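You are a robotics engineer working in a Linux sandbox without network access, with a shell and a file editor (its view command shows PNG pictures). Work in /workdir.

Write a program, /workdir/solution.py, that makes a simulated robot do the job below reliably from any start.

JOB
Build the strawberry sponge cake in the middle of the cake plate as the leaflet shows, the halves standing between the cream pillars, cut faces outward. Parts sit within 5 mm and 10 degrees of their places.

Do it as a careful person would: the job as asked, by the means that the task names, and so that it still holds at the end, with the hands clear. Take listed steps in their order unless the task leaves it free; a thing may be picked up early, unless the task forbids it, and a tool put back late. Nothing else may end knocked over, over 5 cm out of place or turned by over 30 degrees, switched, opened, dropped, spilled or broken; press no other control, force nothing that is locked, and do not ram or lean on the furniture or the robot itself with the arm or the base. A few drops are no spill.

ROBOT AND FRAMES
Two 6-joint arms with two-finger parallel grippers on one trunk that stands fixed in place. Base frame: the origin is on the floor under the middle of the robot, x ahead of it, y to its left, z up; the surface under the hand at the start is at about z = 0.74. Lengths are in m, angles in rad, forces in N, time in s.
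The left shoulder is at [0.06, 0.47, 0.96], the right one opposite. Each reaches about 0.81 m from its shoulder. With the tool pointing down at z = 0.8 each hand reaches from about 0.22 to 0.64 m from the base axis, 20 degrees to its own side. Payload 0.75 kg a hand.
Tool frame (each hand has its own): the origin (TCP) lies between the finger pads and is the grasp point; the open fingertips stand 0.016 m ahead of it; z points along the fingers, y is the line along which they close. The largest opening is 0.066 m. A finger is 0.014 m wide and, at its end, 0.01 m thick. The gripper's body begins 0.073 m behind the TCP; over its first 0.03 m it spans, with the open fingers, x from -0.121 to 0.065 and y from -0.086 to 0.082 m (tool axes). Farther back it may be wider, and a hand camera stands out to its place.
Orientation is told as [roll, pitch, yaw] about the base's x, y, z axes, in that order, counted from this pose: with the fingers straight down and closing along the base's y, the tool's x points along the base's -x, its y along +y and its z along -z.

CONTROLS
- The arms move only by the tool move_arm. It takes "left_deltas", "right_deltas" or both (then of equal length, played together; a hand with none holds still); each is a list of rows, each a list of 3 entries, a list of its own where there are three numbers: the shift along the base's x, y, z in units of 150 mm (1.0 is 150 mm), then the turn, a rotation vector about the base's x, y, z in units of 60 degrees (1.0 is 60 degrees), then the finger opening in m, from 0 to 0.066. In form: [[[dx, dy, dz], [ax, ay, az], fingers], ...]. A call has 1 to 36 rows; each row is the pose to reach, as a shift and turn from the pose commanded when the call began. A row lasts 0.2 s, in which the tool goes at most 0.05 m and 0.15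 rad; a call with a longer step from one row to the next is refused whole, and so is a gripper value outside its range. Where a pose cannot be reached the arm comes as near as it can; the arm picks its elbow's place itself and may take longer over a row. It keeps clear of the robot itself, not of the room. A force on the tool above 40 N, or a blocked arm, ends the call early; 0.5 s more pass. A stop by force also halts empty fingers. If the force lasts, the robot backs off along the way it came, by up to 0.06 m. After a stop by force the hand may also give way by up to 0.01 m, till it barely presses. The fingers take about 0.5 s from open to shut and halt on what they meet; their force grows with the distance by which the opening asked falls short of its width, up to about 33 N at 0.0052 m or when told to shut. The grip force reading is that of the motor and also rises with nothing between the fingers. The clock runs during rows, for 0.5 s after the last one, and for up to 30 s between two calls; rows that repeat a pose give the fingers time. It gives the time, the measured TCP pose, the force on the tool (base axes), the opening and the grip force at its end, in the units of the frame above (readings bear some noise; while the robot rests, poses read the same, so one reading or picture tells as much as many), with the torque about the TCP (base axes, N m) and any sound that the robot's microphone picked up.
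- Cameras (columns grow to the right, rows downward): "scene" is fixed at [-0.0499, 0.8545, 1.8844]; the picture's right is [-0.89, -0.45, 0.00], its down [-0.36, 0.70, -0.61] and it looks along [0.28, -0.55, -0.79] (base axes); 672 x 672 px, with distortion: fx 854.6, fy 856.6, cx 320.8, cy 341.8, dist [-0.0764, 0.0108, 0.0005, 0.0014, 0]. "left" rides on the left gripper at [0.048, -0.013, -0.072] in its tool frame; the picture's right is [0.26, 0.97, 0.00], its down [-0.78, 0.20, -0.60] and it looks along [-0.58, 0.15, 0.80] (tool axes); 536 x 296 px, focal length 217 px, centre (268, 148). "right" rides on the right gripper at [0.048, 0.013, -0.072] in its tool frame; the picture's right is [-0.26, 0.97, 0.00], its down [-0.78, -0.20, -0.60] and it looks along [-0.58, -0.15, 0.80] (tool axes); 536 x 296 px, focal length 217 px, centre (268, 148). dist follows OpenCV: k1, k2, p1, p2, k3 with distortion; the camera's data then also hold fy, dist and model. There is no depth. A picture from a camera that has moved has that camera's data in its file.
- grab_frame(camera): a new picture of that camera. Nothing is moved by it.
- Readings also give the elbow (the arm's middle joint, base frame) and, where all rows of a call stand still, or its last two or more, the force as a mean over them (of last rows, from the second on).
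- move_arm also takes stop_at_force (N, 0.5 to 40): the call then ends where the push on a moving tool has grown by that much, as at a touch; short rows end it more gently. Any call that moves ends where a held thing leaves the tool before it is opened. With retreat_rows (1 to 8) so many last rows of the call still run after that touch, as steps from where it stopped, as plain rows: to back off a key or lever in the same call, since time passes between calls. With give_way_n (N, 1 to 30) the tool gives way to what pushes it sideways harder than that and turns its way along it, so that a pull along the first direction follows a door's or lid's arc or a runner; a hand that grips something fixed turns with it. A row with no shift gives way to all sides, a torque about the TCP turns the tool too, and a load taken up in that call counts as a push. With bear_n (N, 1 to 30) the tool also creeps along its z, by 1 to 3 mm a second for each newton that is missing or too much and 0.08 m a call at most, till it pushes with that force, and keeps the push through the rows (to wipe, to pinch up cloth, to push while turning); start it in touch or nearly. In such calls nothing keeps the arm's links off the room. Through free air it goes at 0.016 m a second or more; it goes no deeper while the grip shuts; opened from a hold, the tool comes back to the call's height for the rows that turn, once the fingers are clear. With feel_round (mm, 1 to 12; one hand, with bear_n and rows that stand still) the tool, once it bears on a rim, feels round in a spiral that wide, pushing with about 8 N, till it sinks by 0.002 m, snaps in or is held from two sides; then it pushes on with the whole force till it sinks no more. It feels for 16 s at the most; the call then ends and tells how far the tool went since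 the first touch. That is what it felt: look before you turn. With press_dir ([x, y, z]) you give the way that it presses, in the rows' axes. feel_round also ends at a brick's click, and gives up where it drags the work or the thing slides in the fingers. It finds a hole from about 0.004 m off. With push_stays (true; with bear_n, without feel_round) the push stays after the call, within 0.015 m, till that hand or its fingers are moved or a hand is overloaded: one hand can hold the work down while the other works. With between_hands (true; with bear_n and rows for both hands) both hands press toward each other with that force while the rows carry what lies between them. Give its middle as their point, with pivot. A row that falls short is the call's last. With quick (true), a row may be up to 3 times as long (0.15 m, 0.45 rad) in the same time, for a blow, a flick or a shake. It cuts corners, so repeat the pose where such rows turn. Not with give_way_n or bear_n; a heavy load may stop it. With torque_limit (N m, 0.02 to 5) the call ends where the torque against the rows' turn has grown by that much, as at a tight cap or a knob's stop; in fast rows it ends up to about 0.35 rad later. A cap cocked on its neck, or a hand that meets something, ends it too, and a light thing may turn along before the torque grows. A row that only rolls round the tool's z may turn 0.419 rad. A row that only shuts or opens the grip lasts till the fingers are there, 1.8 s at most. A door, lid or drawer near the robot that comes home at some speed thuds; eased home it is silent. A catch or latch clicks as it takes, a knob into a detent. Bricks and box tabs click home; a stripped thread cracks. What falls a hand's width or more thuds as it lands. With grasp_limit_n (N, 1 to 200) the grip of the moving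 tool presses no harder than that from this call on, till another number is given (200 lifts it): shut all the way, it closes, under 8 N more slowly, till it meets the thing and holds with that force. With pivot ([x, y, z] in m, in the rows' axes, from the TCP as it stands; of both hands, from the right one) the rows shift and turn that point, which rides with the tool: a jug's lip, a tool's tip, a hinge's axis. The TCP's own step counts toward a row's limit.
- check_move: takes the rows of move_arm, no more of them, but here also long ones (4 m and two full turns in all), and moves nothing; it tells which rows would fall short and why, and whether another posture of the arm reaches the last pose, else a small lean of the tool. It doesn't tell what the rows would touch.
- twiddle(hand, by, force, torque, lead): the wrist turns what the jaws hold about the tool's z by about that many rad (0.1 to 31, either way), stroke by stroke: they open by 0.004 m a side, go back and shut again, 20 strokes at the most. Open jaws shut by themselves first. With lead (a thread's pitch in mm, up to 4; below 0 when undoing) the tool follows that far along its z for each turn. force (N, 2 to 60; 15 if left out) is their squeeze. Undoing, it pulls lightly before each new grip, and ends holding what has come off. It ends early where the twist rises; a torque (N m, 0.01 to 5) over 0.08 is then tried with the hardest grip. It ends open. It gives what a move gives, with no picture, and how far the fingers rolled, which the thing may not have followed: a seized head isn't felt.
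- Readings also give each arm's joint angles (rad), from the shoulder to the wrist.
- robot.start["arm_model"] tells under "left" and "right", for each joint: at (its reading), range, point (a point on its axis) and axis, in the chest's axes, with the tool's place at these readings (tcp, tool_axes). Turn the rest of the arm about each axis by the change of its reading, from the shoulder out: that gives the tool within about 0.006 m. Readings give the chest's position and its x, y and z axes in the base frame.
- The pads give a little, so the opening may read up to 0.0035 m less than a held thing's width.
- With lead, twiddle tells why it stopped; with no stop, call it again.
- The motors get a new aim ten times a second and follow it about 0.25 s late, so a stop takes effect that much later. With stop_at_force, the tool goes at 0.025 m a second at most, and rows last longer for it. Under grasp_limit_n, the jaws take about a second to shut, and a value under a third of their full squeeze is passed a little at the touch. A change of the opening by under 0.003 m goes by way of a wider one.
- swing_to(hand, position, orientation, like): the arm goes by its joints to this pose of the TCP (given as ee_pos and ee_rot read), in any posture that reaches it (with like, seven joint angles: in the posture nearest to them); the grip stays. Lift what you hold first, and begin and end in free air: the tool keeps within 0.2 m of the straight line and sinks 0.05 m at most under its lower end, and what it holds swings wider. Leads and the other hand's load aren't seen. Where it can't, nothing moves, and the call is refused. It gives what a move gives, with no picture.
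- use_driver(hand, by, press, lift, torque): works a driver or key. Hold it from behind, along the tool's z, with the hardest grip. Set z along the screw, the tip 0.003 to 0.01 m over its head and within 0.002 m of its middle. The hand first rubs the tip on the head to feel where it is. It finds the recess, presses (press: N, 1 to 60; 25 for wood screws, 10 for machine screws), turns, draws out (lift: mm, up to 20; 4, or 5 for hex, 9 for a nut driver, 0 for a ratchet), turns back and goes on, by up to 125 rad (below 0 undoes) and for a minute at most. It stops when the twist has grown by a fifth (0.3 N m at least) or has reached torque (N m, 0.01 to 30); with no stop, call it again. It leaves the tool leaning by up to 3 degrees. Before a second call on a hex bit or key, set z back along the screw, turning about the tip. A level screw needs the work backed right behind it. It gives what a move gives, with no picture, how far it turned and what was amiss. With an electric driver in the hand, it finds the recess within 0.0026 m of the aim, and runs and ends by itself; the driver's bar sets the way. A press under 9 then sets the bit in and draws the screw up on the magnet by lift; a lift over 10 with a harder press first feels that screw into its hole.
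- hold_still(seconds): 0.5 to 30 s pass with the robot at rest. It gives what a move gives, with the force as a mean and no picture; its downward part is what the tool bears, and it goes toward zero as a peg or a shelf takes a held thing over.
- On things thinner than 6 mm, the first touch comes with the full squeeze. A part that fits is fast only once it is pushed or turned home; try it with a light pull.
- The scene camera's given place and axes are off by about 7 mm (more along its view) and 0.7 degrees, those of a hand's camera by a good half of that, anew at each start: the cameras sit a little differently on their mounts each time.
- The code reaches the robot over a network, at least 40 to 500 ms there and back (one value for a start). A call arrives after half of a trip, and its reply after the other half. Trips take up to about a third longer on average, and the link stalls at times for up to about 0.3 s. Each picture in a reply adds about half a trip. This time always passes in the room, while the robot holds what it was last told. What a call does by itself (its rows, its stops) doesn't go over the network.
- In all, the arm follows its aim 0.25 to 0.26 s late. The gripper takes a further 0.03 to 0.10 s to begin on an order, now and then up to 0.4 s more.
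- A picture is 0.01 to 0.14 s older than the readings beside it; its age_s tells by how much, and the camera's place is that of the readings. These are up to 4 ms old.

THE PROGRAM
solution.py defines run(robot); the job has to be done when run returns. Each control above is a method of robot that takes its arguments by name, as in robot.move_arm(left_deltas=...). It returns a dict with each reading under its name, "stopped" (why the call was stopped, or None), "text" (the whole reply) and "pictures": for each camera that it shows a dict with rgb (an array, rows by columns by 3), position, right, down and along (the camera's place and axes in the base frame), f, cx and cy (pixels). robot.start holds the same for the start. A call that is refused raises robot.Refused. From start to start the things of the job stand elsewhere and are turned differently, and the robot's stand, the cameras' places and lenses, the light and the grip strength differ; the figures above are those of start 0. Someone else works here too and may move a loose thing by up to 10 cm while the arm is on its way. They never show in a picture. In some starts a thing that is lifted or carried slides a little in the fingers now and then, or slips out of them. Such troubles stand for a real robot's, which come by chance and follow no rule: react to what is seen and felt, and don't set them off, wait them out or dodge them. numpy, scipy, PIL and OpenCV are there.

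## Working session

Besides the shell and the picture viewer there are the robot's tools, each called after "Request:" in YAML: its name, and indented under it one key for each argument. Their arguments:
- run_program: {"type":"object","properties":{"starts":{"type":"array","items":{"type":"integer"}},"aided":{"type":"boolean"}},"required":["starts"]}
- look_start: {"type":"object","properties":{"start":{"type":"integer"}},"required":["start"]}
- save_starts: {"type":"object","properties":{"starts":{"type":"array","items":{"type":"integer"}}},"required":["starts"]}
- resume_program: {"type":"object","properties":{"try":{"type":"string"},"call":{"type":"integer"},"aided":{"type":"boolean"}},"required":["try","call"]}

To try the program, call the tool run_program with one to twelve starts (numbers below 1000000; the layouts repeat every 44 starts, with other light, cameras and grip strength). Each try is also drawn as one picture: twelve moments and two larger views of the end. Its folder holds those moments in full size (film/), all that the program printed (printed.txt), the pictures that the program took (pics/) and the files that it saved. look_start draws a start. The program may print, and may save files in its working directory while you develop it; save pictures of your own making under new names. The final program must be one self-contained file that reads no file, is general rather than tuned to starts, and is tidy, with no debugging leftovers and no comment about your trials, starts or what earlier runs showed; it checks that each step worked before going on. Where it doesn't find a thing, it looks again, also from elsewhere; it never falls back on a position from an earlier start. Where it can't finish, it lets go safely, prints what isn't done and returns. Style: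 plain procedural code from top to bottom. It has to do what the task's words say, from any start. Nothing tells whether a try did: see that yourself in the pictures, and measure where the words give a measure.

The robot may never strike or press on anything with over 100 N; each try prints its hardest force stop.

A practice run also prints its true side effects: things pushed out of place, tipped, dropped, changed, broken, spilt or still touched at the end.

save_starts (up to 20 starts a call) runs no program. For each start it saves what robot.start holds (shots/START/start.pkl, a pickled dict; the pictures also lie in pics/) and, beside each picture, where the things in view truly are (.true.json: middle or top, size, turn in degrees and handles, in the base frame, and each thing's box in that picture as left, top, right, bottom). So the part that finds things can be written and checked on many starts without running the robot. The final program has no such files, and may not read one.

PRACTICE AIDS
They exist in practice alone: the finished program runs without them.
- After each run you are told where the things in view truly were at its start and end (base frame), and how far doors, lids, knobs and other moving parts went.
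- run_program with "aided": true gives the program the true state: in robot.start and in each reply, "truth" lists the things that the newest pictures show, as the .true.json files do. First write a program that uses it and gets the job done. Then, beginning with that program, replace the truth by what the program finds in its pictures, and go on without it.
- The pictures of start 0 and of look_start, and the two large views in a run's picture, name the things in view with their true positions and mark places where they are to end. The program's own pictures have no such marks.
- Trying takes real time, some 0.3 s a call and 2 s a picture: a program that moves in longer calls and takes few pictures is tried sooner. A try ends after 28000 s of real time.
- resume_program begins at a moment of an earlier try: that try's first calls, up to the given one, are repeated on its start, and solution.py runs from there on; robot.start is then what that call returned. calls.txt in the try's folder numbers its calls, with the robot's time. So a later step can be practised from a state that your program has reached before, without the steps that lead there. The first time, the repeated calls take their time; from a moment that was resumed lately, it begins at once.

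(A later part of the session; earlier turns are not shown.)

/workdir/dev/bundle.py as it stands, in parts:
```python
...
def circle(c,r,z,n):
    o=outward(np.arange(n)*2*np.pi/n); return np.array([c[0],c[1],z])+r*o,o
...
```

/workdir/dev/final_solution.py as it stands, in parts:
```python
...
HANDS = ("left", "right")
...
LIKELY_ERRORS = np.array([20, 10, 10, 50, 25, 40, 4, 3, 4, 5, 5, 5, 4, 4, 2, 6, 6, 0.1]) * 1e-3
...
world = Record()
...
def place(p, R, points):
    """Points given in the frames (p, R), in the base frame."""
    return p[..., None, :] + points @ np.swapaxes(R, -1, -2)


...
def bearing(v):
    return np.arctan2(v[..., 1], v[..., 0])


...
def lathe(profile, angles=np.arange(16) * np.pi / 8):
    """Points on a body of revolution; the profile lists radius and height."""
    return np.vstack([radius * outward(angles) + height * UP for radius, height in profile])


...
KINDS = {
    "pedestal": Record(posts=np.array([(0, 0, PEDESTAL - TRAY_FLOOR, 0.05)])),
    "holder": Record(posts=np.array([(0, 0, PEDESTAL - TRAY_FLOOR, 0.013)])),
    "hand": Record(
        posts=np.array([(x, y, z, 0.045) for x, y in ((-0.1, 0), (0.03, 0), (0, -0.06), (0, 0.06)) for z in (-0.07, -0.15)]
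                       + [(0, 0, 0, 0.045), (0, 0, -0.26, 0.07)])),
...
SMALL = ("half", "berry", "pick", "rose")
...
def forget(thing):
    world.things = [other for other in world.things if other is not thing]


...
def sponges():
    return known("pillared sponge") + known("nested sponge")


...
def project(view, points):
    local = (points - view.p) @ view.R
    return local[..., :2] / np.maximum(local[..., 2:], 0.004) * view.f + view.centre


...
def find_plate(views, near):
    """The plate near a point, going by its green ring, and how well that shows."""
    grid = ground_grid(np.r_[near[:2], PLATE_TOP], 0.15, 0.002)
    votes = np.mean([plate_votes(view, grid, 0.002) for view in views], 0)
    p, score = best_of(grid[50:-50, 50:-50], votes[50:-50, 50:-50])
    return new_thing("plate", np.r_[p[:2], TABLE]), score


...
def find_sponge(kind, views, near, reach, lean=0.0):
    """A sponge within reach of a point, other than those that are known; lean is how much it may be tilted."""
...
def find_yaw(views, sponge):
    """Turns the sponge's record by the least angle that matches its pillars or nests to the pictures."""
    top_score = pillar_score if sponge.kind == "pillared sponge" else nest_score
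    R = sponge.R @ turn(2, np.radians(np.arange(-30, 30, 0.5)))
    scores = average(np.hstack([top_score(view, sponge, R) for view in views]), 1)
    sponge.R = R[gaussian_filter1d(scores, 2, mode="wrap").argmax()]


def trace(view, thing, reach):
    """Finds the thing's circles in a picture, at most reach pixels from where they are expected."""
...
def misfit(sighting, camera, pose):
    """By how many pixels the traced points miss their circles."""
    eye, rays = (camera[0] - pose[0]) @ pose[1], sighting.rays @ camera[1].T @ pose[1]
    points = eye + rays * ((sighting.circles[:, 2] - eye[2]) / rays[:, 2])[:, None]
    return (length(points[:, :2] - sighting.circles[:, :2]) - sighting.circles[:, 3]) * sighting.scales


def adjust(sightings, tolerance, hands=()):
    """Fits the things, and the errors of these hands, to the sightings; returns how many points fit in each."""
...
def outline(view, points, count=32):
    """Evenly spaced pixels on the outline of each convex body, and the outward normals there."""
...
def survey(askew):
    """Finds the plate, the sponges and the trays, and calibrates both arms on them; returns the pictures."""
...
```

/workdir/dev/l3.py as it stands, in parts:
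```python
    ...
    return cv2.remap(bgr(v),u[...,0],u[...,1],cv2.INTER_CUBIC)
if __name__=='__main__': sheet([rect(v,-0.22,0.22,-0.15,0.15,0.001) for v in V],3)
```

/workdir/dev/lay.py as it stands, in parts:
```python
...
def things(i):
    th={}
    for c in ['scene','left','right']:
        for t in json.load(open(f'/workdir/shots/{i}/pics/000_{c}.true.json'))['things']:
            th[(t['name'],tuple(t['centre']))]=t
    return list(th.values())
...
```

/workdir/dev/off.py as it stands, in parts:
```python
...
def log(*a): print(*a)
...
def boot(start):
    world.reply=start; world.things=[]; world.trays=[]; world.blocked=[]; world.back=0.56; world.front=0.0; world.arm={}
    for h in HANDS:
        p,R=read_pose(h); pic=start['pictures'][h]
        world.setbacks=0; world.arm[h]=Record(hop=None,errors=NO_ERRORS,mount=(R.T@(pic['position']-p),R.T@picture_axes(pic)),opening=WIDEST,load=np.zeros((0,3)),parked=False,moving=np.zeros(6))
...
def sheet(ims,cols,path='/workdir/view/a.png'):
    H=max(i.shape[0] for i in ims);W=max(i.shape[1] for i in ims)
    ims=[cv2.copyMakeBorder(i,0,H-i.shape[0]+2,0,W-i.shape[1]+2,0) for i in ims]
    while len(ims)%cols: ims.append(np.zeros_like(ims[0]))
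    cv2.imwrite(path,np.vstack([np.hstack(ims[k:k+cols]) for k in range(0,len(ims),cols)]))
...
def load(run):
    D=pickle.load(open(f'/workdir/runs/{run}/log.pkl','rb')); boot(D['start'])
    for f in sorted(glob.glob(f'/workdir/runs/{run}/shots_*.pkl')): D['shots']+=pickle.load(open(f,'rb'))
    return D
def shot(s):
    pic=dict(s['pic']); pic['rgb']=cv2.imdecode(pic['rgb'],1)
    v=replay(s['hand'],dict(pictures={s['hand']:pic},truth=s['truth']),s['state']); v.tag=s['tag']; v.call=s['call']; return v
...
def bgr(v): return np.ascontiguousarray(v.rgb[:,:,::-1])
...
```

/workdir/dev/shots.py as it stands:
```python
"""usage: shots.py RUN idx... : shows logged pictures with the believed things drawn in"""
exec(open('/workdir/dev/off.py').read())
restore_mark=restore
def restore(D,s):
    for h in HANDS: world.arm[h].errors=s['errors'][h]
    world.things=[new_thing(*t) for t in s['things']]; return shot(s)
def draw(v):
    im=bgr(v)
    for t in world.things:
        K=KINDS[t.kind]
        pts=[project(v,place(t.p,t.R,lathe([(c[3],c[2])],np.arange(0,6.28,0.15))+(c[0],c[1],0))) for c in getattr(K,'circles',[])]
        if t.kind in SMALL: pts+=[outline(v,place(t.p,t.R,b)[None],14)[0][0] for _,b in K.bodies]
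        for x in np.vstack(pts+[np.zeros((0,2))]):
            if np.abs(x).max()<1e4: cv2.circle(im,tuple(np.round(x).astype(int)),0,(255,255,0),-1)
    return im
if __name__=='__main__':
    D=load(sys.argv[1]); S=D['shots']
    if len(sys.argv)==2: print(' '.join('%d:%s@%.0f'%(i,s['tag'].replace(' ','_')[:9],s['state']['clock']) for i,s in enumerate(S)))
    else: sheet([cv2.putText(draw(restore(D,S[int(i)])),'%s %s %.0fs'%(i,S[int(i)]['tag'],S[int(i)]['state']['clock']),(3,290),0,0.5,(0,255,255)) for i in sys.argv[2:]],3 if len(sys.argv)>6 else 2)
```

View /workdir/view/b.png

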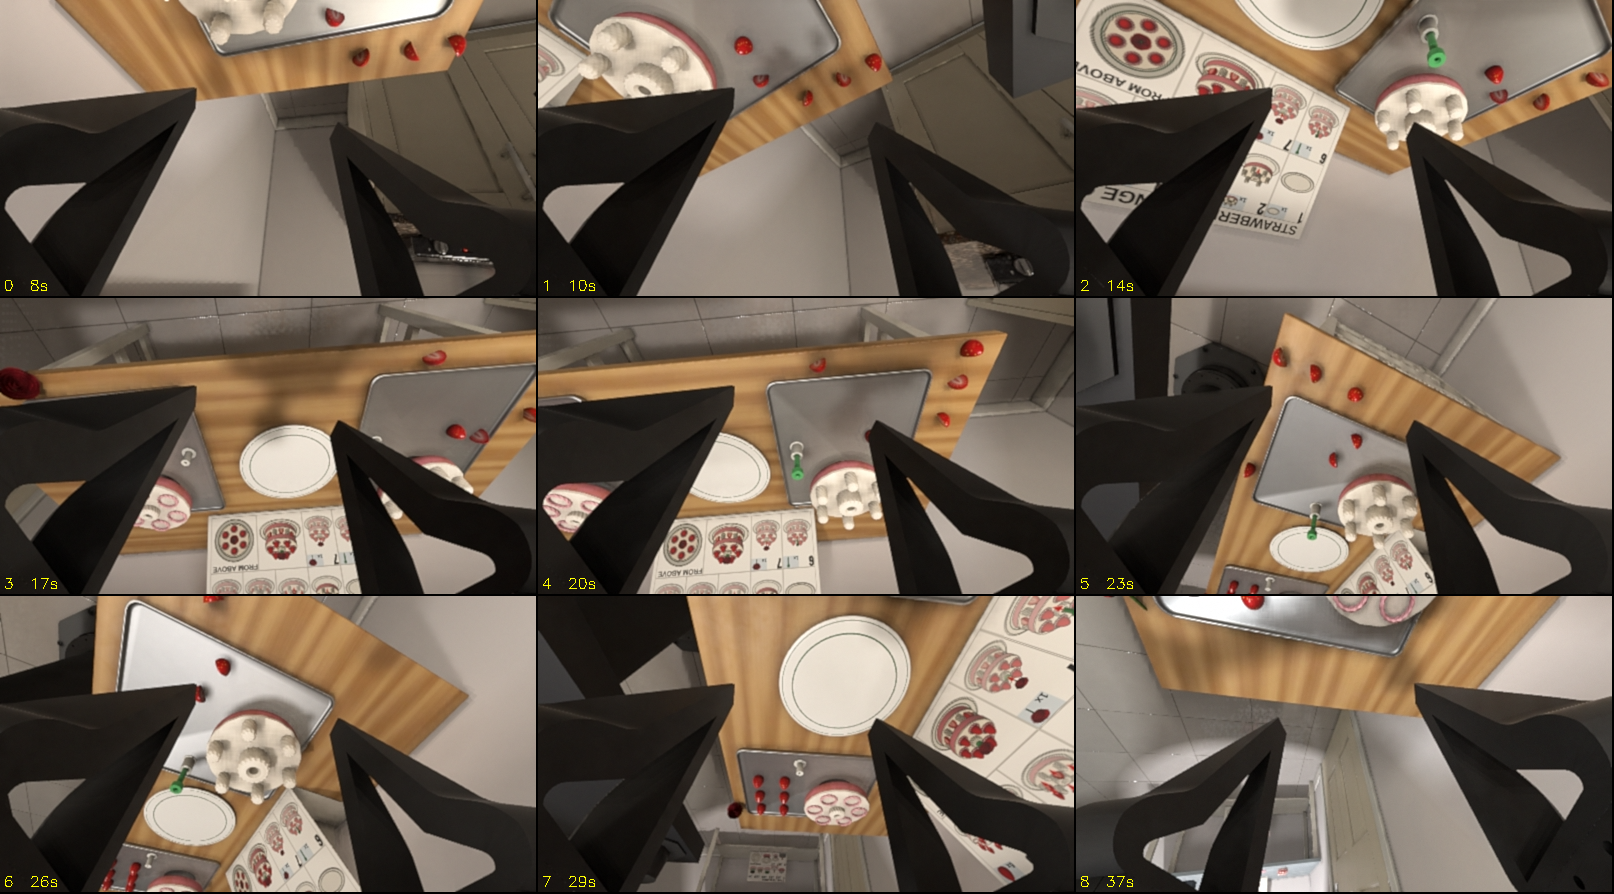

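View /workdir/view/a.png

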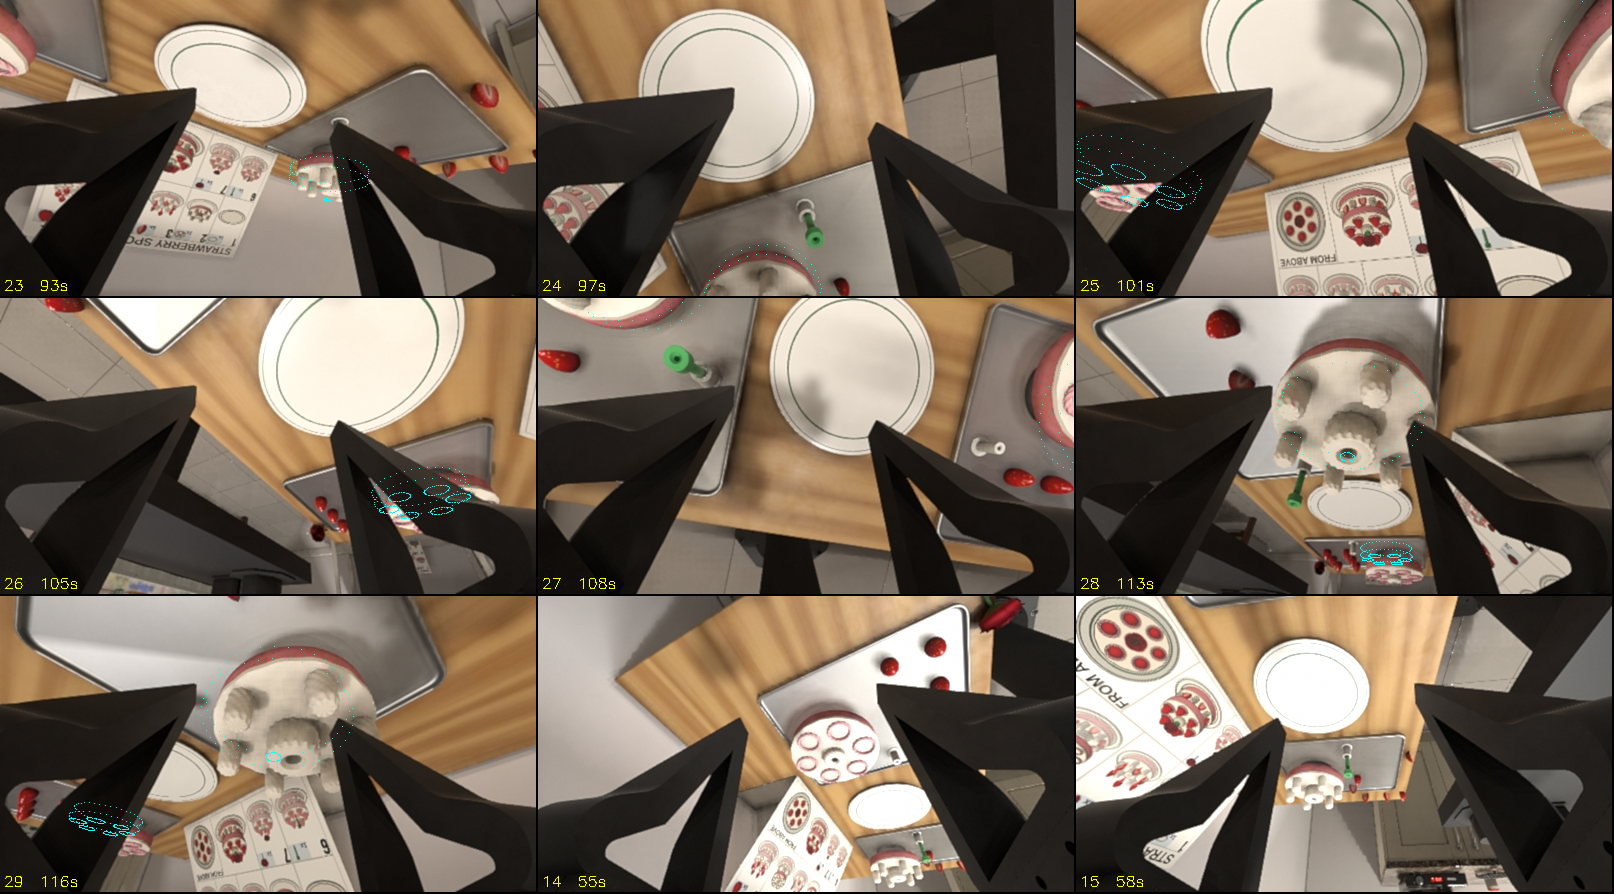

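```bash
cd /workdir; python3 dev/shots.py 025_start208 10 11 12 13 16 17 18 19 20 21 22 9; cat dev/n4.py; ls runs | tr '\n' ' '
```

```text
"""truth and belief of the layers over time"""
exec(open('/workdir/dev/off.py').read())
D=load(sys.argv[1]); last=None; T={}
for i,s in enumerate(D['shots']):
    for t in s['truth'] or []: T[t['name']]=np.array(t['centre'][:2])*1e3
    B={k:p[:2]*1e3 for k,p,R in s['things']}
    if 'plate' not in B or 'nested sponge' not in B or 'pillared sponge' not in B: continue
    row='true pil %s nes %s | believed pil %s nes %s'%tuple(np.round(x,1) for x in (T['pillared sponge']-T['cake plate'],T['nested sponge']-T['cake plate'],B['pillared sponge']-B['plate'],B['nested sponge']-B['plate']))
    if row!=last and length(T['nested sponge']-T['cake plate'])<30: print(i,s['tag'],s['hand'],'%.0f'%s['state']['clock'],row)
    last=row
002_start1 003_start2 004_start5 006_start49 006_start5 006_start93 007_start5 008_start15 008_start25 009_start5 010_start5 011_start49 011_start5 011_start93 012_start0 012_start12 012_start14 012_start15 012_start17 012_start18 012_start25 012_start28 012_start29 012_start3 012_start7 012_start8 013_start0 013_start10 013_start3 014_start0 014_start15 014_start23 014_start29 014_start3 015_start0 015_start23 015_start25 015_start29 016_start0 016_start14 016_start19 016_start2 016_start23 016_start28 016_start29 016_start7 017_start29 017_start47 017_start48 017_start56 017_start59 017_start61 017_start62 017_start66 017_start68 017_start69 017_start70 017_start74 018_start45 018_start49 018_start50 018_start52 018_start53 018_start54 018_start55 018_start57 018_start60 018_start64 018_start65 018_start71 019_start101 019_start103 019_start105 019_start107 019_start89 019_start90 019_start91 019_start92 019_start94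 019_start95 019_start97 019_start99 020_start102 020_start104 020_start106 020_start108 020_start111 020_start114 020_start117 020_start120 020_start88 020_start93 020_start96 020_start98 021_start5 022_start5 023_start5 024_start133 024_start134 024_start136 024_start138 024_start139 024_start141 024_start144 024_start147 024_start149 024_start153 024_start159 024_start163 025_start139 025_start141 025_start147 025_start176 025_start184 025_start189 025_start190 025_start199 025_start201 025_start204 025_start205 025_start208 
```

View /workdir/view/a.png

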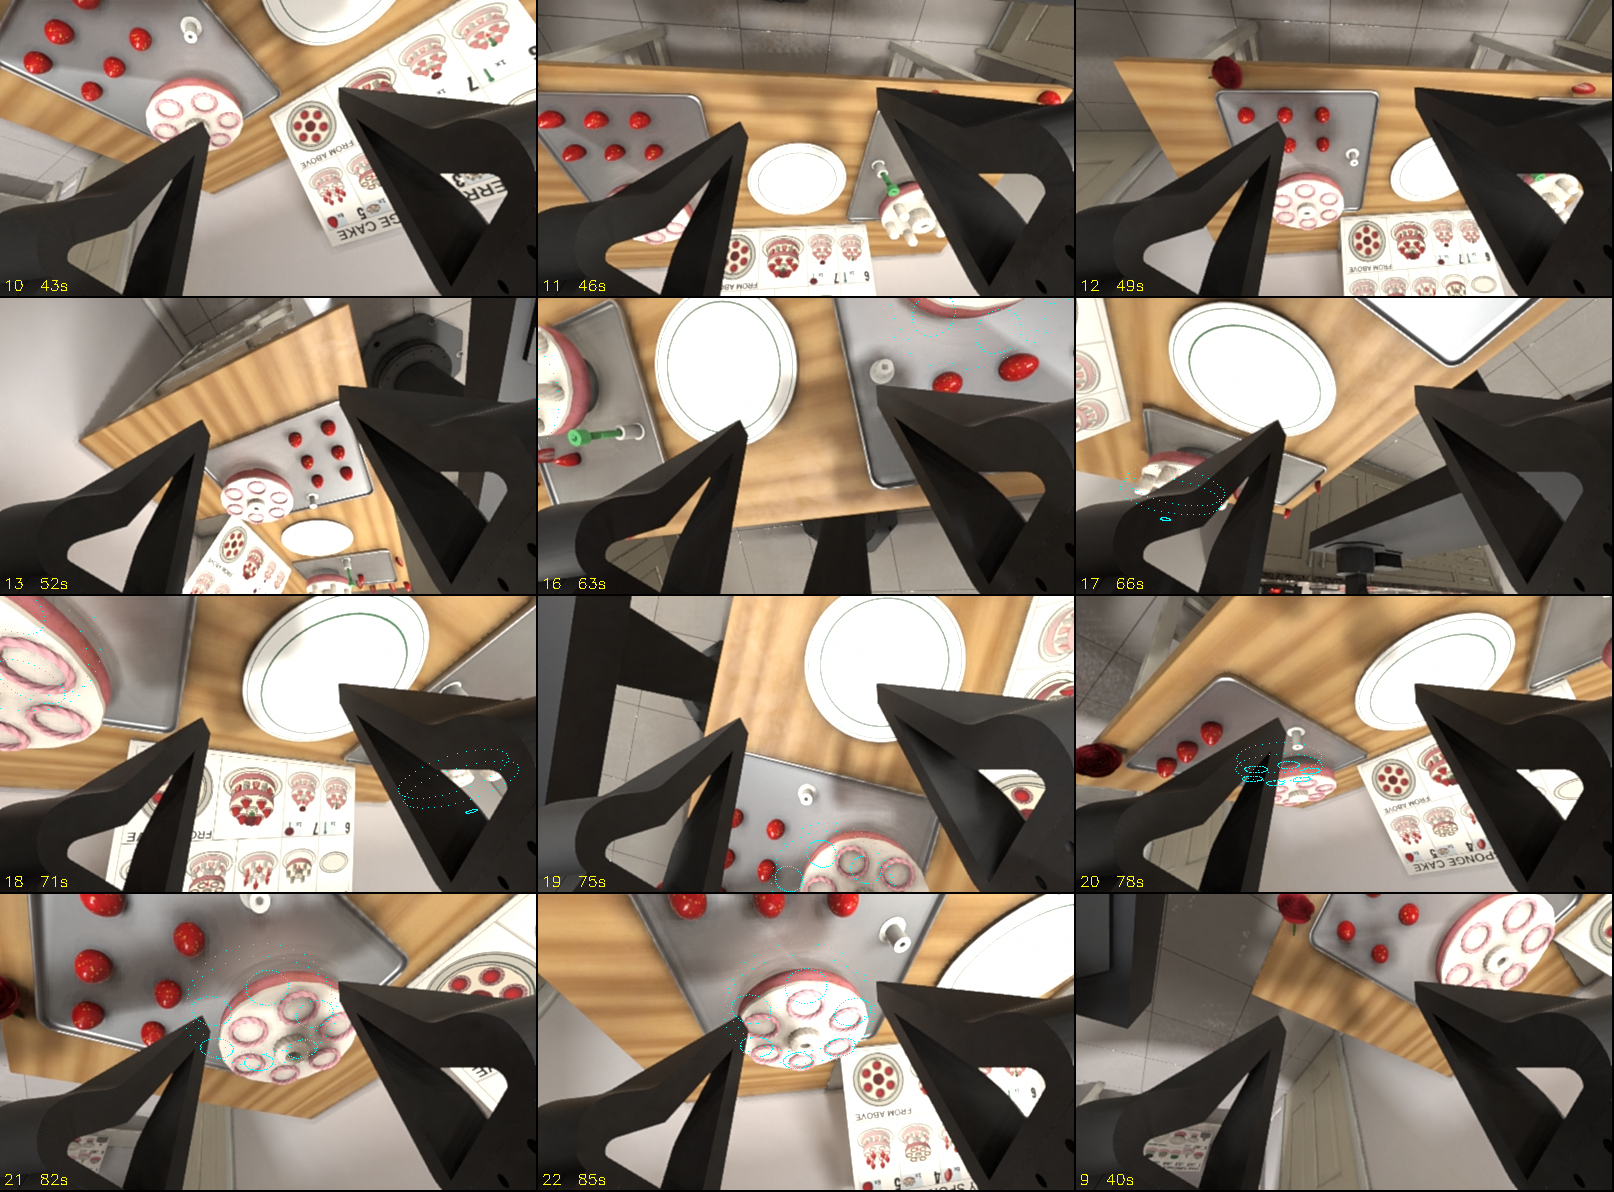

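```bash
cd /workdir; cat > dev/q1.py <<'EOF'
"""replays the survey of a run: q1.py RUN [shot idx...]"""
exec(open('/workdir/dev/off.py').read())
np.set_printoptions(precision=1,suppress=True,linewidth=200)
def draw(v):
    im=bgr(v)
    for t in world.things:
        K=KINDS[t.kind]
        pts=[project(v,place(t.p,t.R,lathe([(c[3],c[2])],np.arange(0,6.28,0.15))+(c[0],c[1],0))) for c in getattr(K,'circles',[])]
        if t.kind in SMALL: pts+=[outline(v,place(t.p,t.R,b)[None],14)[0][0] for _,b in K.bodies]
        for x in np.vstack(pts+[np.zeros((0,2))]):
            if np.abs(x).max()<1e4: cv2.circle(im,tuple(np.round(x).astype(int)),0,(255,0,0),-1)
    return im
def resurvey(run,n=30):
    global overview,look_all_round,look_at_sponge
    D=pickle.load(open(f'/workdir/runs/{run}/log.pkl','rb')); boot(D['start'])
    D['shots']=D['shots'] or pickle.load(open(f'/workdir/runs/{run}/shots_00.pkl','rb'))
    it=iter(D['shots'])
    overview=lambda h,a=0:[shot(next(it)) for _ in range(8)]
    look_all_round=lambda h,p,c:[shot(next(it)) for _ in range(5)]
    look_at_sponge=lambda h,p,w:[shot(next(it)) for _ in range(2)]
    return D,survey(0)
if __name__=='__main__':
    D,V=resurvey(sys.argv[1])
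    print([(t.kind,t.p*1e3) for t in world.things[:3]]); print([(t['name'],np.array(t['centre'])*1e3) for t in D['start']['truth'] if 'sponge' in t['name'] or 'plate' in t['name']])
    for h in HANDS: print(h,world.arm[h].errors/LIKELY_ERRORS)
    if sys.argv[2:]: sheet([cv2.putText(draw(V[int(i)]),i,(3,290),0,0.5,(0,255,255)) for i in sys.argv[2:]],3)
EOF
python3 dev/q1.py 025_start208 15 16 17 18 19 20 21 22 11
```

```text
calibrate [0.5 0.  0.8] [6, 5]
survey [[  0   0  30  28  14   0   0  94   0   0  24  21   0   0   0  19  26  55  33  37  43   0   3  94 100  75  68 102  33  23]
 [  0   0   0   6   0   0   0   0   1  27  14   0  19  18  34   0   0   0   0   3  18  13  14  11   0   0   0  36   0   0]
 [  0  30  34   0  41  44  30   0   0   0   0   0   0   0   0   0   0   0   0   0   0   0   0  16  30  14   0  14  19  27]] [array([-1.2,  0.1, -0.1,  3.3,  0.1, -2. ]), array([ 0.5,  0.2, -0.1,  1.6, -3.2, -0.3])]
[('plate', array([533.5,  39.7, 740. ])), ('nested sponge', array([ 577.3, -266.2,  774. ])), ('pillared sponge', array([584.3, 315.4, 774. ]))]
[('cake plate', array([535.,  40., 745.])), ('pillared sponge', array([585., 315., 806.])), ('nested sponge', array([ 580., -266.,  797.]))]
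left [-1.   0.2 -0.2  1.1  0.1 -0.9  0.3  0.3 -0.4 -0.6  0.3 -0.1 -0.1 -0.3 -0.1  0.5  0.  -0. ]
right [ 0.4  0.4 -0.2  0.6 -2.2 -0.1  0.6  0.  -0.2 -0.   0.3 -0.   0.1  0.3 -0.2 -0.4  0.3  0. ]
```

View /workdir/view/a.png

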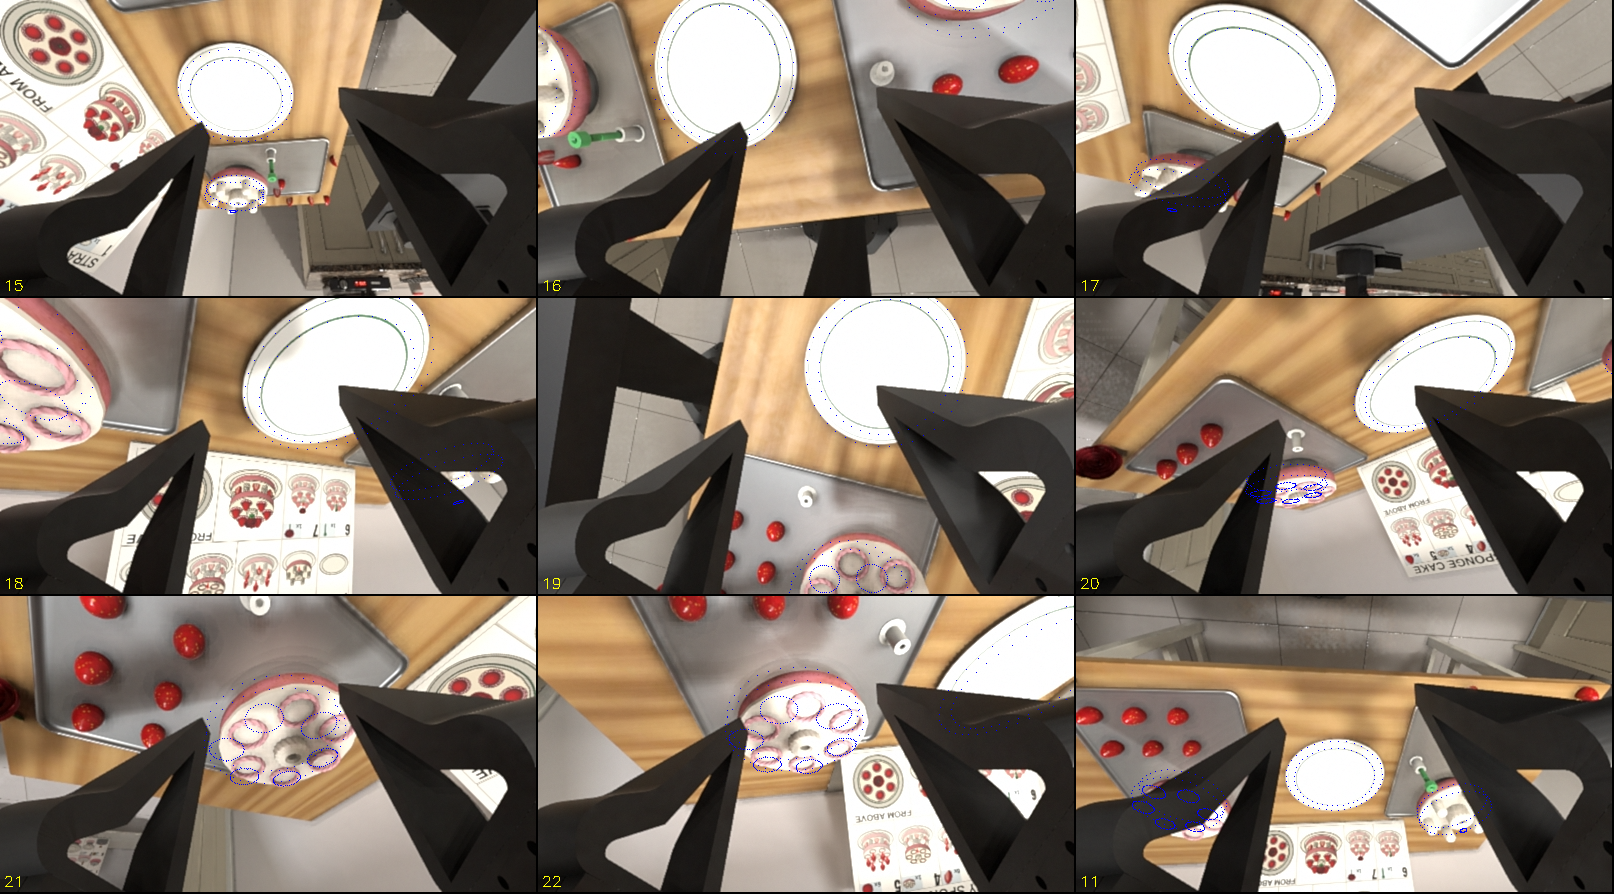

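```bash
cd /workdir; cat > dev/q2.py <<'EOF'
exec(open('/workdir/dev/q1.py').read().split("if __name__")[0])
D,V=resurvey(sys.argv[1])
for i,s in enumerate(D['shots'][:30]):
    print(i,s['hand'],'%.0f'%s['state']['clock'],'age %.2f'%s['pic'].get('age_s',0),np.degrees(V[i].q),[(t['name'][:3],np.array(t['centre'])*1e3,t['yaw']) for t in s['truth'] if 'nested' in t['name'] or 'plate' in t['name']])
print([ (t['name'],t['centre'],t.get('size')) for t in D['start']['truth']])
EOF
python3 dev/q2.py 025_start208 | sed 's/array//g; s/  */ /g' | cut -c1-1800
```

```text
calibrate [0.5 0. 0.8] [6, 5]
survey [[ 0 0 30 28 14 0 0 94 0 0 24 21 0 0 0 19 26 55 33 37 43 0 3 94 100 75 68 102 33 23]
 [ 0 0 0 6 0 0 0 0 1 27 14 0 19 18 34 0 0 0 0 3 18 13 14 11 0 0 0 36 0 0]
 [ 0 30 34 0 41 44 30 0 0 0 0 0 0 0 0 0 0 0 0 0 0 0 0 16 30 14 0 14 19 27]] [([-1.2, 0.1, -0.1, 3.3, 0.1, -2. ]), ([ 0.5, 0.2, -0.1, 1.6, -3.2, -0.3])]
0 left 8 age 0.08 [-26. 24. 66.8 20. 88.2 -86.5] [('cak', ([535., 40., 745.]), 0.0), ('nes', ([ 580., -266., 797.]), -89.0)]
1 left 10 age 0.07 [-28.7 -14.7 114.1 9.2 77.1 -70.1] [('cak', ([535., 40., 745.]), 0.0), ('nes', ([ 580., -266., 797.]), -89.0)]
2 left 14 age 0.09 [-50.8 40.4 38.8 18.7 94.2 -68.5] [('cak', ([535., 40., 745.]), 0.0), ('nes', ([ 580., -266., 797.]), -89.0)]
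3 left 17 age 0.08 [-68.2 31.5 52.2 -0. 96.8 -48.2] [('cak', ([535., 40., 745.]), 0.0), ('nes', ([ 580., -266., 797.]), -89.0)]
4 left 20 age 0.06 [-50.4 -11.1 109.5 -0.1 81.2 -30.7] [('cak', ([535., 40., 745.]), 0.0), ('nes', ([ 580., -266., 797.]), -89.0)]
5 left 23 age 0.07 [ 15.4 -2.9 101.3 -0.2 81.8 95.1] [('cak', ([535., 40., 745.]), 0.0), ('nes', ([ 580., -266., 797.]), -89.0)]
6 left 26 age 0.07 [ 1.6 20.8 68.8 -0.1 90.4 81.5] [('cak', ([535., 40., 745.]), 0.0), ('nes', ([ 580., -266., 797.]), -89.0)]
7 left 29 age 0.09 [-34.2 27.1 59.8 -9. 88.7 65.7] [('cak', ([535., 40., 745.]), 0.0), ('nes', ([ 580., -266., 797.]), -89.0)]
8 right 37 age 0.08 [ 26.2 23.4 67.9 -19.7 88. 86.4] [('cak', ([535., 40., 745.]), 0.0), ('nes', ([ 580., -266., 797.]), -89.0)]
9 right 40 age 0.07 [ 28.5 -15.2 114.6 -9.6 76.7 70.7] [('cak', ([535., 40., 745.]), 0.0), ('nes', ([ 580., -266., 797.]), -89.0)]
10 right 43 age 0.09 [ 50.7 39.5 39.7 -18.7 93.9 68.2] [('cak', ([535., 40., 745.]), 0.0), ('nes', ([ 580., -266., 797.]), -89.0)]
11 right 46 age 0.08 [68. 32.7 50.4 0.1 97.4 48.2] [('cak', ([535., 40., 745.]), 0.0), ('nes', ([ 580., -266., 797.]), -89.0)]
12 right 49 age 0.07 [ 50.3 -11.5 109.7 0.4 81.4 30.4] [('cak', ([535., 40., 745.]), 0.0), ('nes', ([ 580., -266., 797.]), -89.0)]
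13 right 52 age 0.07 [-15.3 -2.5 101.2 -0.2 81.8 -95.5] [('cak', ([535., 40., 745.]), 0.0), ('nes', ([ 580., -266., 797.]), -89.0)]
14 right 55 age 0.08 [ -1.4 20.7 69.2 0.1 90.4 -81.4] [('cak', ([535., 40., 745.]), 0.0), ('nes', ([ 580., -266., 797.]), -89.0)]
15 right 58 age 0.06 [ 34.3 27.5 58.6 8.8 89.6 -65.9] [('cak', ([535., 40., 745.]), 0.0), ('nes', ([ 580., -266., 797.]), -89.0)]
16 right 63 age 0.07 [ 51.4 22.8 87.2 -28.7 53.7 -115. ] [('cak', ([535., 40., 745.]), 0.0), ('nes', ([ 580., -266., 797.]), -89.0)]
17 right 66 age 0.09 [ 31.3 49.2 37.3 14.5 97.8 -107. ] [('cak', ([535., 40., 745.]), 0.0), ('nes', ([ 580., -266., 797.]), -89.0)]
18 right 71 age 0.07 [41.2 36.1 70.9 -0.1 58.1 1.1] [('cak', ([535., 40., 745.]), 0.0), ('nes', ([ 580., -266., 797.]), -89.0)]
19 right 75 age 0.07 [33.5 44.9 43.5 29.8 89.6 93.9] [('cak', ([535., 40., 745.]), 0.0), ('nes', ([ 580., -266., 797.]), -89.0)]
20 right 78 age 0.08 [ 70.1 39.4 66.6 -31. 76.3 98.1] [('cak', ([535., 40., 745.]), 0.0), ('nes', ([ 580., -266., 797.]), -89.0)]
21 right 82 age 0.09 [ 38.7 31.5 76.6 -15.8 69.5 84. ] [('cak', ([535., 40., 745.]), 0.0), ('nes', ([ 580., -266., 797.]), -89.0)]
22 right 85 age 0.08 [ 26. 10. 110. -2.2 45.3 7.6] [('cak', ([535., 40., 745.]), 0.0), ('nes', ([ 580., -266., 797.]), -89.0)]
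23 left 93 age 0.07 [-69.6 39.3 66.5 30.4 75.7 -97.5] [('cak', ([535., 40., 745.]), 0.0), ('nes', ([ 580., -266., 797.]), -89.0)]
24 left 97 age 0.09 [-33.2 45.5 42.4 -30. 90.1 -93.8] [('cak', ([535., 40., 745.]), 0.0), ('nes', ([ 580., -266., 797.]), -89.0)]
25 left 101 age 0.08 [-41.3 37. 70. 0.4 58.5 -1.8] [('cak', ([535., 40., 745.]), 0.0), ('nes', ([ 580., -266., 797.]), -89.0)]
26 left 105 age 0.07 [-31.2 48.1 39.7 -14.7 96.7 107.2] [('cak', ([535., 40., 745.]), 0.0), ('nes', ([ 580., -266., 797.]), -89.0)]
27 left 108 age 0.06 [-51.3 23.2 86.8 28.3 54.1 115.1] [('cak', ([535., 40., 745.]), 0.0), ('nes', ([ 580., -266., 797.]), -89.0)]
28 left 113 age 0.07 [ -2.4 52. 38.1 -13.3 96.5 116.7] [('cak', ([535., 40., 745.]), 0.0), ('nes', ([ 580., -266., 797.]), -89.0)]
29 left 116 age 0.07 [ -7.3 19. 97.5 -14.8 55.5 60.1] [('cak', ([535., 40., 745.]), 0.0), ('nes', ([ 580., -266., 797.]), -89.0)]
[('cake plate', [0.535, 0.04, 0.745], [0.22, 0.22, 0.01]), ('pillared sponge', [0.585, 0.315, 0.806], [0.16, 0.158, 0.064]), ('nested sponge', [0.58, -0.266, 0.797], [0.16, 0.158, 0.046]), ('strawberry half', [0.323, 0.267, 0.756], [0.016, 0.028, 0.032]), ('strawberry half', [0.486, 0.426, 0.76], [0.016, 0.028, 0.032]), ('strawberry half', [0.311, 0.499, 0.756], [0.016, 0.028, 0.032]), ('strawberry half', [0.44, 0.503, 0.756], [0.016, 0.028, 0.032]), ('strawberry half', [0.462, 0.362, 0.76], [0.016, 0.028, 0.032]), ('strawberry half', [0.372, 0.504, 0.756], [0.016, 0.028, 0.032]), ('hulled strawberry', [0.382, -0.364, 0.76], [0.028, 0.028, 0.032]), ('hulled strawberry', [0.381, -0.298, 0.76], [0.028, 0.028, 0.032]), ('hulled strawberry', [0.379, -0.232, 0.76], [0.028, 0.028, 0.032]), ('hulled strawberry', [0.448, -0.363, 0.76], [0.028, 0.028, 0.032]), ('hulled strawberry', [0.447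, -0.297, 0.76], [0.028, 0.028, 0.032]), ('hulled strawberry', [0.445, -0.231, 0.76], [0.028, 0.028, 0.032]), ('flower pick', [0.484, 0.216, 0.787], [0.021, 0.02, 0.082])]
```

```bash
cd /workdir; cat > dev/q3.py <<'EOF'
exec(open('/workdir/dev/q1.py').read().split("if __name__")[0])
D,V=resurvey(sys.argv[1])
for i,v in enumerate(V):
    pl,sc=find_plate([v],world.things[0].p); n=len(trace(v,pl,3).rays)
    row='%d %s plate %.4f %s n %d'%(i,v.hand,sc,(pl.p-world.things[0].p)[:2]*1e3,n)
    for sp in sponges():
        old=list(world.things); forget(sp)
        f,sc=find_sponge(sp.kind,[v],sp.p,0.04)
        if sc>0.02:
            find_yaw([v],f)
            for reach in (7,4,2): c=adjust([trace(v,f,reach)],reach/4)
            row+=' | %s %.3f %s %s'%(sp.kind[:3],sc,(f.p-sp.p)*1e3,c)
        world.things=old
    print(row)
EOF
python3 dev/q3.py 025_start208 | sed 's/array//g; s/  */ /g' | cut -c1-200
```

```text
calibrate [0.5 0. 0.8] [6, 5]
survey [[ 0 0 30 28 14 0 0 94 0 0 24 21 0 0 0 19 26 55 33 37 43 0 3 94 100 75 68 102 33 23]
 [ 0 0 0 6 0 0 0 0 1 27 14 0 19 18 34 0 0 0 0 3 18 13 14 11 0 0 0 36 0 0]
 [ 0 30 34 0 41 44 30 0 0 0 0 0 0 0 0 0 0 0 0 0 0 0 0 16 30 14 0 14 19 27]] [([-1.2, 0.1, -0.1, 3.3, 0.1, -2. ]), ([ 0.5, 0.2, -0.1, 1.6, -3.2, -0.3])]
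0 left plate 0.0000 [-50. -50.] n 0
1 left plate 0.0000 [40. 10.] n 0 | pil 0.088 [0.4 0.1 0. ] [30]
2 left plate 0.0022 [0. 0.] n 30 | pil 0.096 [ 0.8 -1. 0. ] [35]
3 left plate 0.0015 [0. 0.] n 28 | pil 0.034 [-45.8 38.2 -30. ] [0] | nes 0.067 [ 0.6 -0. 0. ] [8]
4 left plate 0.0008 [0. 0.] n 14 | pil 0.088 [-0.6 -0.4 0. ] [40]
5 left plate 0.0011 [ 0. -2.] n 0 | pil 0.092 [-0.3 -0.7 0. ] [45]
6 left plate 0.0011 [ 8. 34.] n 6 | pil 0.081 [-0.3 0. 0. ] [30] | nes 0.092 [4. 4. 0.] [0]
7 left plate 0.0053 [0. 0.] n 93 | nes 0.096 [-4. 0. 0.] [0]
8 right plate 0.0000 [-50. -50.] n 0
9 right plate 0.0000 [46. 18.] n 0 | nes 0.082 [-1. 4.6 0. ] [40]
10 right plate 0.0028 [-2. -2.] n 28 | nes 0.096 [14.7 5.3 0. ] [80]
11 right plate 0.0019 [2. 2.] n 33 | pil 0.075 [-17.2 -10.4 0. ] [5] | nes 0.043 [-29.9 -12.3 -30. ] [0]
12 right plate 0.0009 [-14. -6.] n 4 | nes 0.092 [4.9 8.3 0. ] [59]
13 right plate 0.0008 [-36. -26.] n 0 | pil 0.096 [-32.6 -54.9 0. ] [0] | nes 0.096 [-7.8 -1.9 0. ] [47]
14 right plate 0.0006 [-12. -22.] n 0 | pil 0.096 [-18. -47.4 0. ] [0] | nes 0.091 [ 1. -1. 0.] [63]
15 right plate 0.0028 [-2. -4.] n 58 | pil 0.096 [-16. -32. 0.] [0]
16 right plate 0.0050 [4. 0.] n 46 | pil 0.096 [ -9.4 -23.7 0. ] [36] | nes 0.056 [17.2 7.4 0. ] [10]
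17 right plate 0.0061 [0. 0.] n 69 | pil 0.025 [-18.9 -34.3 0. ] [3]
18 right plate 0.0054 [0. 0.] n 47 | nes 0.075 [10.3 14.2 0. ] [22]
19 right plate 0.0050 [-4. -2.] n 51 | nes 0.088 [13. 17.8 0. ] [48]
20 right plate 0.0047 [4. 6.] n 58 | nes 0.082 [20.1 7.9 0. ] [34]
21 right plate 0.0000 [ 44. -38.] n 0 | nes 0.087 [11.1 13. 0. ] [62]
22 right plate 0.0012 [-10. -16.] n 5 | nes 0.083 [ 3.5 10.3 0. ] [35]
23 left plate 0.0058 [0. 0.] n 95 | pil 0.067 [-1.6 -0.2 0. ] [14] | nes 0.056 [-1.9 -0.5 0. ] [12]
24 left plate 0.0102 [0. 0.] n 100 | pil 0.096 [-0.5 -0.2 0. ] [30]
25 left plate 0.0105 [0. 0.] n 73 | pil 0.067 [-1. 0.3 0. ] [13]
26 left plate 0.0077 [0. 0.] n 68
27 left plate 0.0111 [0. 0.] n 102 | pil 0.075 [-0.7 0.6 0. ] [16] | nes 0.088 [-0. -0.3 0. ] [34]
28 left plate 0.0011 [ 0. -2.] n 33 | pil 0.055 [0.2 0.1 0. ] [18] | nes 0.096 [-12. -12. 0.] [0]
29 left plate 0.0006 [0. 0.] n 23 | pil 0.084 [0. 0.3 0. ] [28] | nes 0.056 [4. 0. 0.] [0]
```

```bash
cd /workdir; cat > dev/q4.py <<'EOF'
exec(open('/workdir/dev/q1.py').read().split("if __name__")[0])
D,V=resurvey(sys.argv[1])
S=[]
for i,v in enumerate(V):
    pl,sc=find_plate([v],world.things[0].p)
    if sc>0.0018:
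        for reach in (6,3): s=trace(v,pl,reach); c=adjust([s],reach/4)
        s.thing=world.things[0]; s.i=i; S.append(s)
    for sp in sponges():
        old=list(world.things); forget(sp)
        f,sc=find_sponge(sp.kind,[v],sp.p,0.04)
        if sc>0.02:
            find_yaw([v],f)
            for reach in (7,4,2): s=trace(v,f,reach); c=adjust([s],reach/4)
            if c[0]>20: s.thing=sp; s.i=i; S.append(s); s.yaw=np.degrees(bearing(f.R[:,0]))
        world.things=old
def report():
    for s in S:
        if s.view.hand=='right':
            m=misfit(s,(s.view.p,s.view.R),(s.thing.p,s.thing.R)); print(s.i,s.thing.kind[:3],len(m),'%.1f'%np.sqrt(np.median(m**2)),'%.0f'%getattr(s,'yaw',0),end=' | ')
    print(); print(world.arm['right'].errors/LIKELY_ERRORS, [(t.p*1e3,np.degrees(bearing(t.R[:,0]))) for t in world.things[:3]])
report()
for tol in (20,20,5,2,1):
    adjust(S,tol,HANDS); report()
print(V[8].f,V[8].centre,V[0].f,V[0].centre, world.arm['right'].mount, world.arm['left'].mount)
print({k:v for k,v in D['shots'][8]['pic'].items() if k!='rgb'})
EOF
python3 dev/q4.py 025_start208 | sed 's/array//g; s/  */ /g' | cut -c1-700
```

```text
calibrate [0.5 0. 0.8] [6, 5]
survey [[ 0 0 30 28 14 0 0 94 0 0 24 21 0 0 0 19 26 55 33 37 43 0 3 94 100 75 68 102 33 23]
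 [ 0 0 0 6 0 0 0 0 1 27 14 0 19 18 34 0 0 0 0 3 18 13 14 11 0 0 0 36 0 0]
 [ 0 30 34 0 41 44 30 0 0 0 0 0 0 0 0 0 0 0 0 0 0 0 0 16 30 14 0 14 19 27]] [([-1.2, 0.1, -0.1, 3.3, 0.1, -2. ]), ([ 0.5, 0.2, -0.1, 1.6, -3.2, -0.3])]
9 nes 46 1.7 8 | 10 pla 24 0.9 0 | 10 nes 81 5.0 3 | 11 pla 36 1.2 0 | 12 nes 64 2.2 3 | 13 nes 50 2.2 -6 | 14 nes 70 2.7 3 | 15 pla 57 2.1 0 | 16 pla 40 1.4 0 | 16 pil 38 14.4 11 | 17 pla 71 0.7 0 | 18 pla 48 1.0 0 | 18 nes 26 11.6 7 | 19 pla 48 2.3 0 | 19 nes 50 11.1 4 | 20 pla 57 2.0 0 | 20 nes 35 2.0 0 | 21 nes 68 5.1 3 | 22 nes 42 4.5 -3 | 
[ 0.4 0.4 -0.2 0.6 -2.2 -0.1 0.6 0. -0.2 -0. 0.3 -0. 0.1 0.3 -0.2 -0.4 0.3 0. ] [(([533.5, 39.7, 740. ]), np.float64(-1.6567176480717746e-06)), (([ 577.3, -266.2, 774. ]), np.float64(21.02534278122163)), (([584.3, 315.4, 774. ]), np.float64(1.491696961137033e-07))]
9 nes 46 0.5 8 | 10 pla 24 0.2 0 | 10 nes 81 0.5 3 | 11 pla 36 0.2 0 | 12 nes 64 0.5 3 | 13 nes 50 0.4 -6 | 14 nes 70 0.5 3 | 15 pla 57 0.7 0 | 16 pla 40 1.0 0 | 16 pil 38 1.9 11 | 17 pla 71 1.6 0 | 18 pla 48 1.3 0 | 18 nes 26 1.2 7 | 19 pla 48 3.7 0 | 19 nes 50 1.1 4 | 20 pla 57 1.3 0 | 20 nes 35 0.3 0 | 21 nes 68 0.4 3 | 22 nes 42 0.5 -3 | 
[ 0.2 1.3 -0.9 0.9 -2.8 0.2 0.6 0.1 -1.7 -0.3 0.2 0. 0. 0.6 0.6 -0.6 -1.1 0. ] [(([540.6, 48.4, 740. ]), np.float64(-4.392666706191059e-07)), (([ 591.7, -253.2, 774. ]), np.float64(2.3495990601584604)), (([586.8, 322.6, 774. ]), np.float64(8.034448842511066e-07))]
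9 nes 46 0.5 8 | 10 pla 24 0.2 0 | 10 nes 81 0.5 3 | 11 pla 36 0.2 0 | 12 nes 64 0.5 3 | 13 nes 50 0.4 -6 | 14 nes 70 0.5 3 | 15 pla 57 0.7 0 | 16 pla 40 1.0 0 | 16 pil 38 1.9 11 | 17 pla 71 1.6 0 | 18 pla 48 1.3 0 | 18 nes 26 1.2 7 | 19 pla 48 3.7 0 | 19 nes 50 1.1 4 | 20 pla 57 1.3 0 | 20 nes 35 0.3 0 | 21 nes 68 0.4 3 | 22 nes 42 0.5 -3 | 
[ 0.2 1.3 -0.9 0.9 -2.8 0.2 0.6 0.1 -1.7 -0.3 0.2 0. -0. 0.7 0.6 -0.6 -1.1 0. ] [(([540.6, 48.3, 740. ]), np.float64(1.0923857900454732e-07)), (([ 591.7, -253.3, 774. ]), np.float64(2.3307130290638103)), (([586.9, 322.5, 774. ]), np.float64(1.1966241985432427e-06))]
9 nes 46 0.5 8 | 10 pla 24 0.4 0 | 10 nes 81 0.4 3 | 11 pla 36 0.2 0 | 12 nes 64 0.4 3 | 13 nes 50 0.3 -6 | 14 nes 70 0.4 3 | 15 pla 57 0.6 0 | 16 pla 40 0.7 0 | 16 pil 38 1.1 11 | 17 pla 71 1.5 0 | 18 pla 48 0.7 0 | 18 nes 26 0.8 7 | 19 pla 48 4.5 0 | 19 nes 50 0.9 4 | 20 pla 57 0.9 0 | 20 nes 35 0.2 0 | 21 nes 68 0.4 3 | 22 nes 42 0.4 -3 | 
[ 0.2 0.8 -0.8 0.9 -2.9 0.2 0.6 -0.1 -1.8 -0.5 0.2 0. -0. 0.4 0.2 -0.4 -0.6 0. ] [(([541.2, 49. , 740. ]), np.float64(-3.0588374576630686e-07)), (([ 592.1, -253.9, 774. ]), np.float64(2.213735406588859)), (([587.3, 324.2, 774. ]), np.float64(5.68396951178708e-07))]
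9 nes 46 0.4 8 | 10 pla 24 0.4 0 | 10 nes 81 0.3 3 | 11 pla 36 0.2 0 | 12 nes 64 0.2 3 | 13 nes 50 0.3 -6 | 14 nes 70 0.4 3 | 15 pla 57 0.3 0 | 16 pla 40 0.3 0 | 16 pil 38 0.4 11 | 17 pla 71 0.9 0 | 18 pla 48 0.2 0 | 18 nes 26 0.5 7 | 19 pla 48 5.8 0 | 19 nes 50 0.5 4 | 20 pla 57 0.3 0 | 20 nes 35 0.3 0 | 21 nes 68 0.3 3 | 22 nes 42 0.3 -3 | 
[ 0.2 0.5 -0.7 0.9 -2.9 0.1 0.5 -0.1 -2. -0.7 0.2 0. -0. 0.1 -0. -0. 0.1 0. ] [(([542.2, 50.1, 740. ]), np.float64(-2.1811667410403955e-07)), (([ 592.7, -254.5, 774. ]), np.float64(2.0805499351106436)), (([587.8, 326.1, 774. ]), np.float64(5.596330726782244e-07))]
9 nes 46 0.4 8 | 10 pla 24 0.5 0 | 10 nes 81 0.3 3 | 11 pla 36 0.2 0 | 12 nes 64 0.2 3 | 13 nes 50 0.3 -6 | 14 nes 70 0.4 3 | 15 pla 57 0.3 0 | 16 pla 40 0.5 0 | 16 pil 38 0.5 11 | 17 pla 71 0.9 0 | 18 pla 48 0.1 0 | 18 nes 26 0.6 7 | 19 pla 48 6.0 0 | 19 nes 50 0.4 4 | 20 pla 57 0.3 0 | 20 nes 35 0.3 0 | 21 nes 68 0.3 3 | 22 nes 42 0.3 -3 | 
[ 0.2 0.4 -0.7 0.9 -2.9 0.1 0.5 -0.1 -2. -0.7 0.1 0. -0. 0. -0.1 0. 0.3 0. ] [(([542.4, 50.3, 740. ]), np.float64(-9.0262199325711e-08)), (([ 592.9, -254.6, 774. ]), np.float64(2.02652096829936)), (([588. , 326.6, 774. ]), np.float64(5.520504261480451e-07))]
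216.9 [268. 148.] 216.9 [268. 148.] (([ 0. , 0. , -0.1]), ([[-0.3, -0.8, -0.6],
 [ 1. , -0.2, -0.2],
 [ 0. , -0.6, 0.8]])) (([ 0. , -0. , -0.1]), ([[ 0.3, -0.8, -0.6],
 [ 1. , 0.2, 0.2],
 [ 0. , -0.6, 0.8]]))
{'position': ([ 0.5, -0.3, 1.1]), 'right': ([1. , 0.3, 0.1]), 'down': ([ 0.1, -0.6, 0.8]), 'along': ([ 0.3, -0.8, -0.6]), 'f': 216.9, 'cx': 268.0, 'cy': 148.0, 'age_s': 0.081}
```

```bash
cd /workdir; cat >> dev/q4.py <<'EOF'
ims=[]
for s in S:
    if s.i in (19,17,20,16) and s.thing.kind=='plate':
        im=cv2.resize(draw(s.view),None,fx=2,fy=2,interpolation=cv2.INTER_CUBIC)
        for r in s.rays: cv2.circle(im,tuple(np.round((r[:2]*s.view.f+s.view.centre)*2+0.5).astype(int)),2,(0,0,255),-1)
        c=int(project(s.view,s.thing.p)[0]*2); c=max(c,260); ims.append(im[:400,c-260:c+260])
sheet(ims,2)
EOF
python3 dev/q4.py 025_start208 >/dev/null
```

```text
(no output)
```

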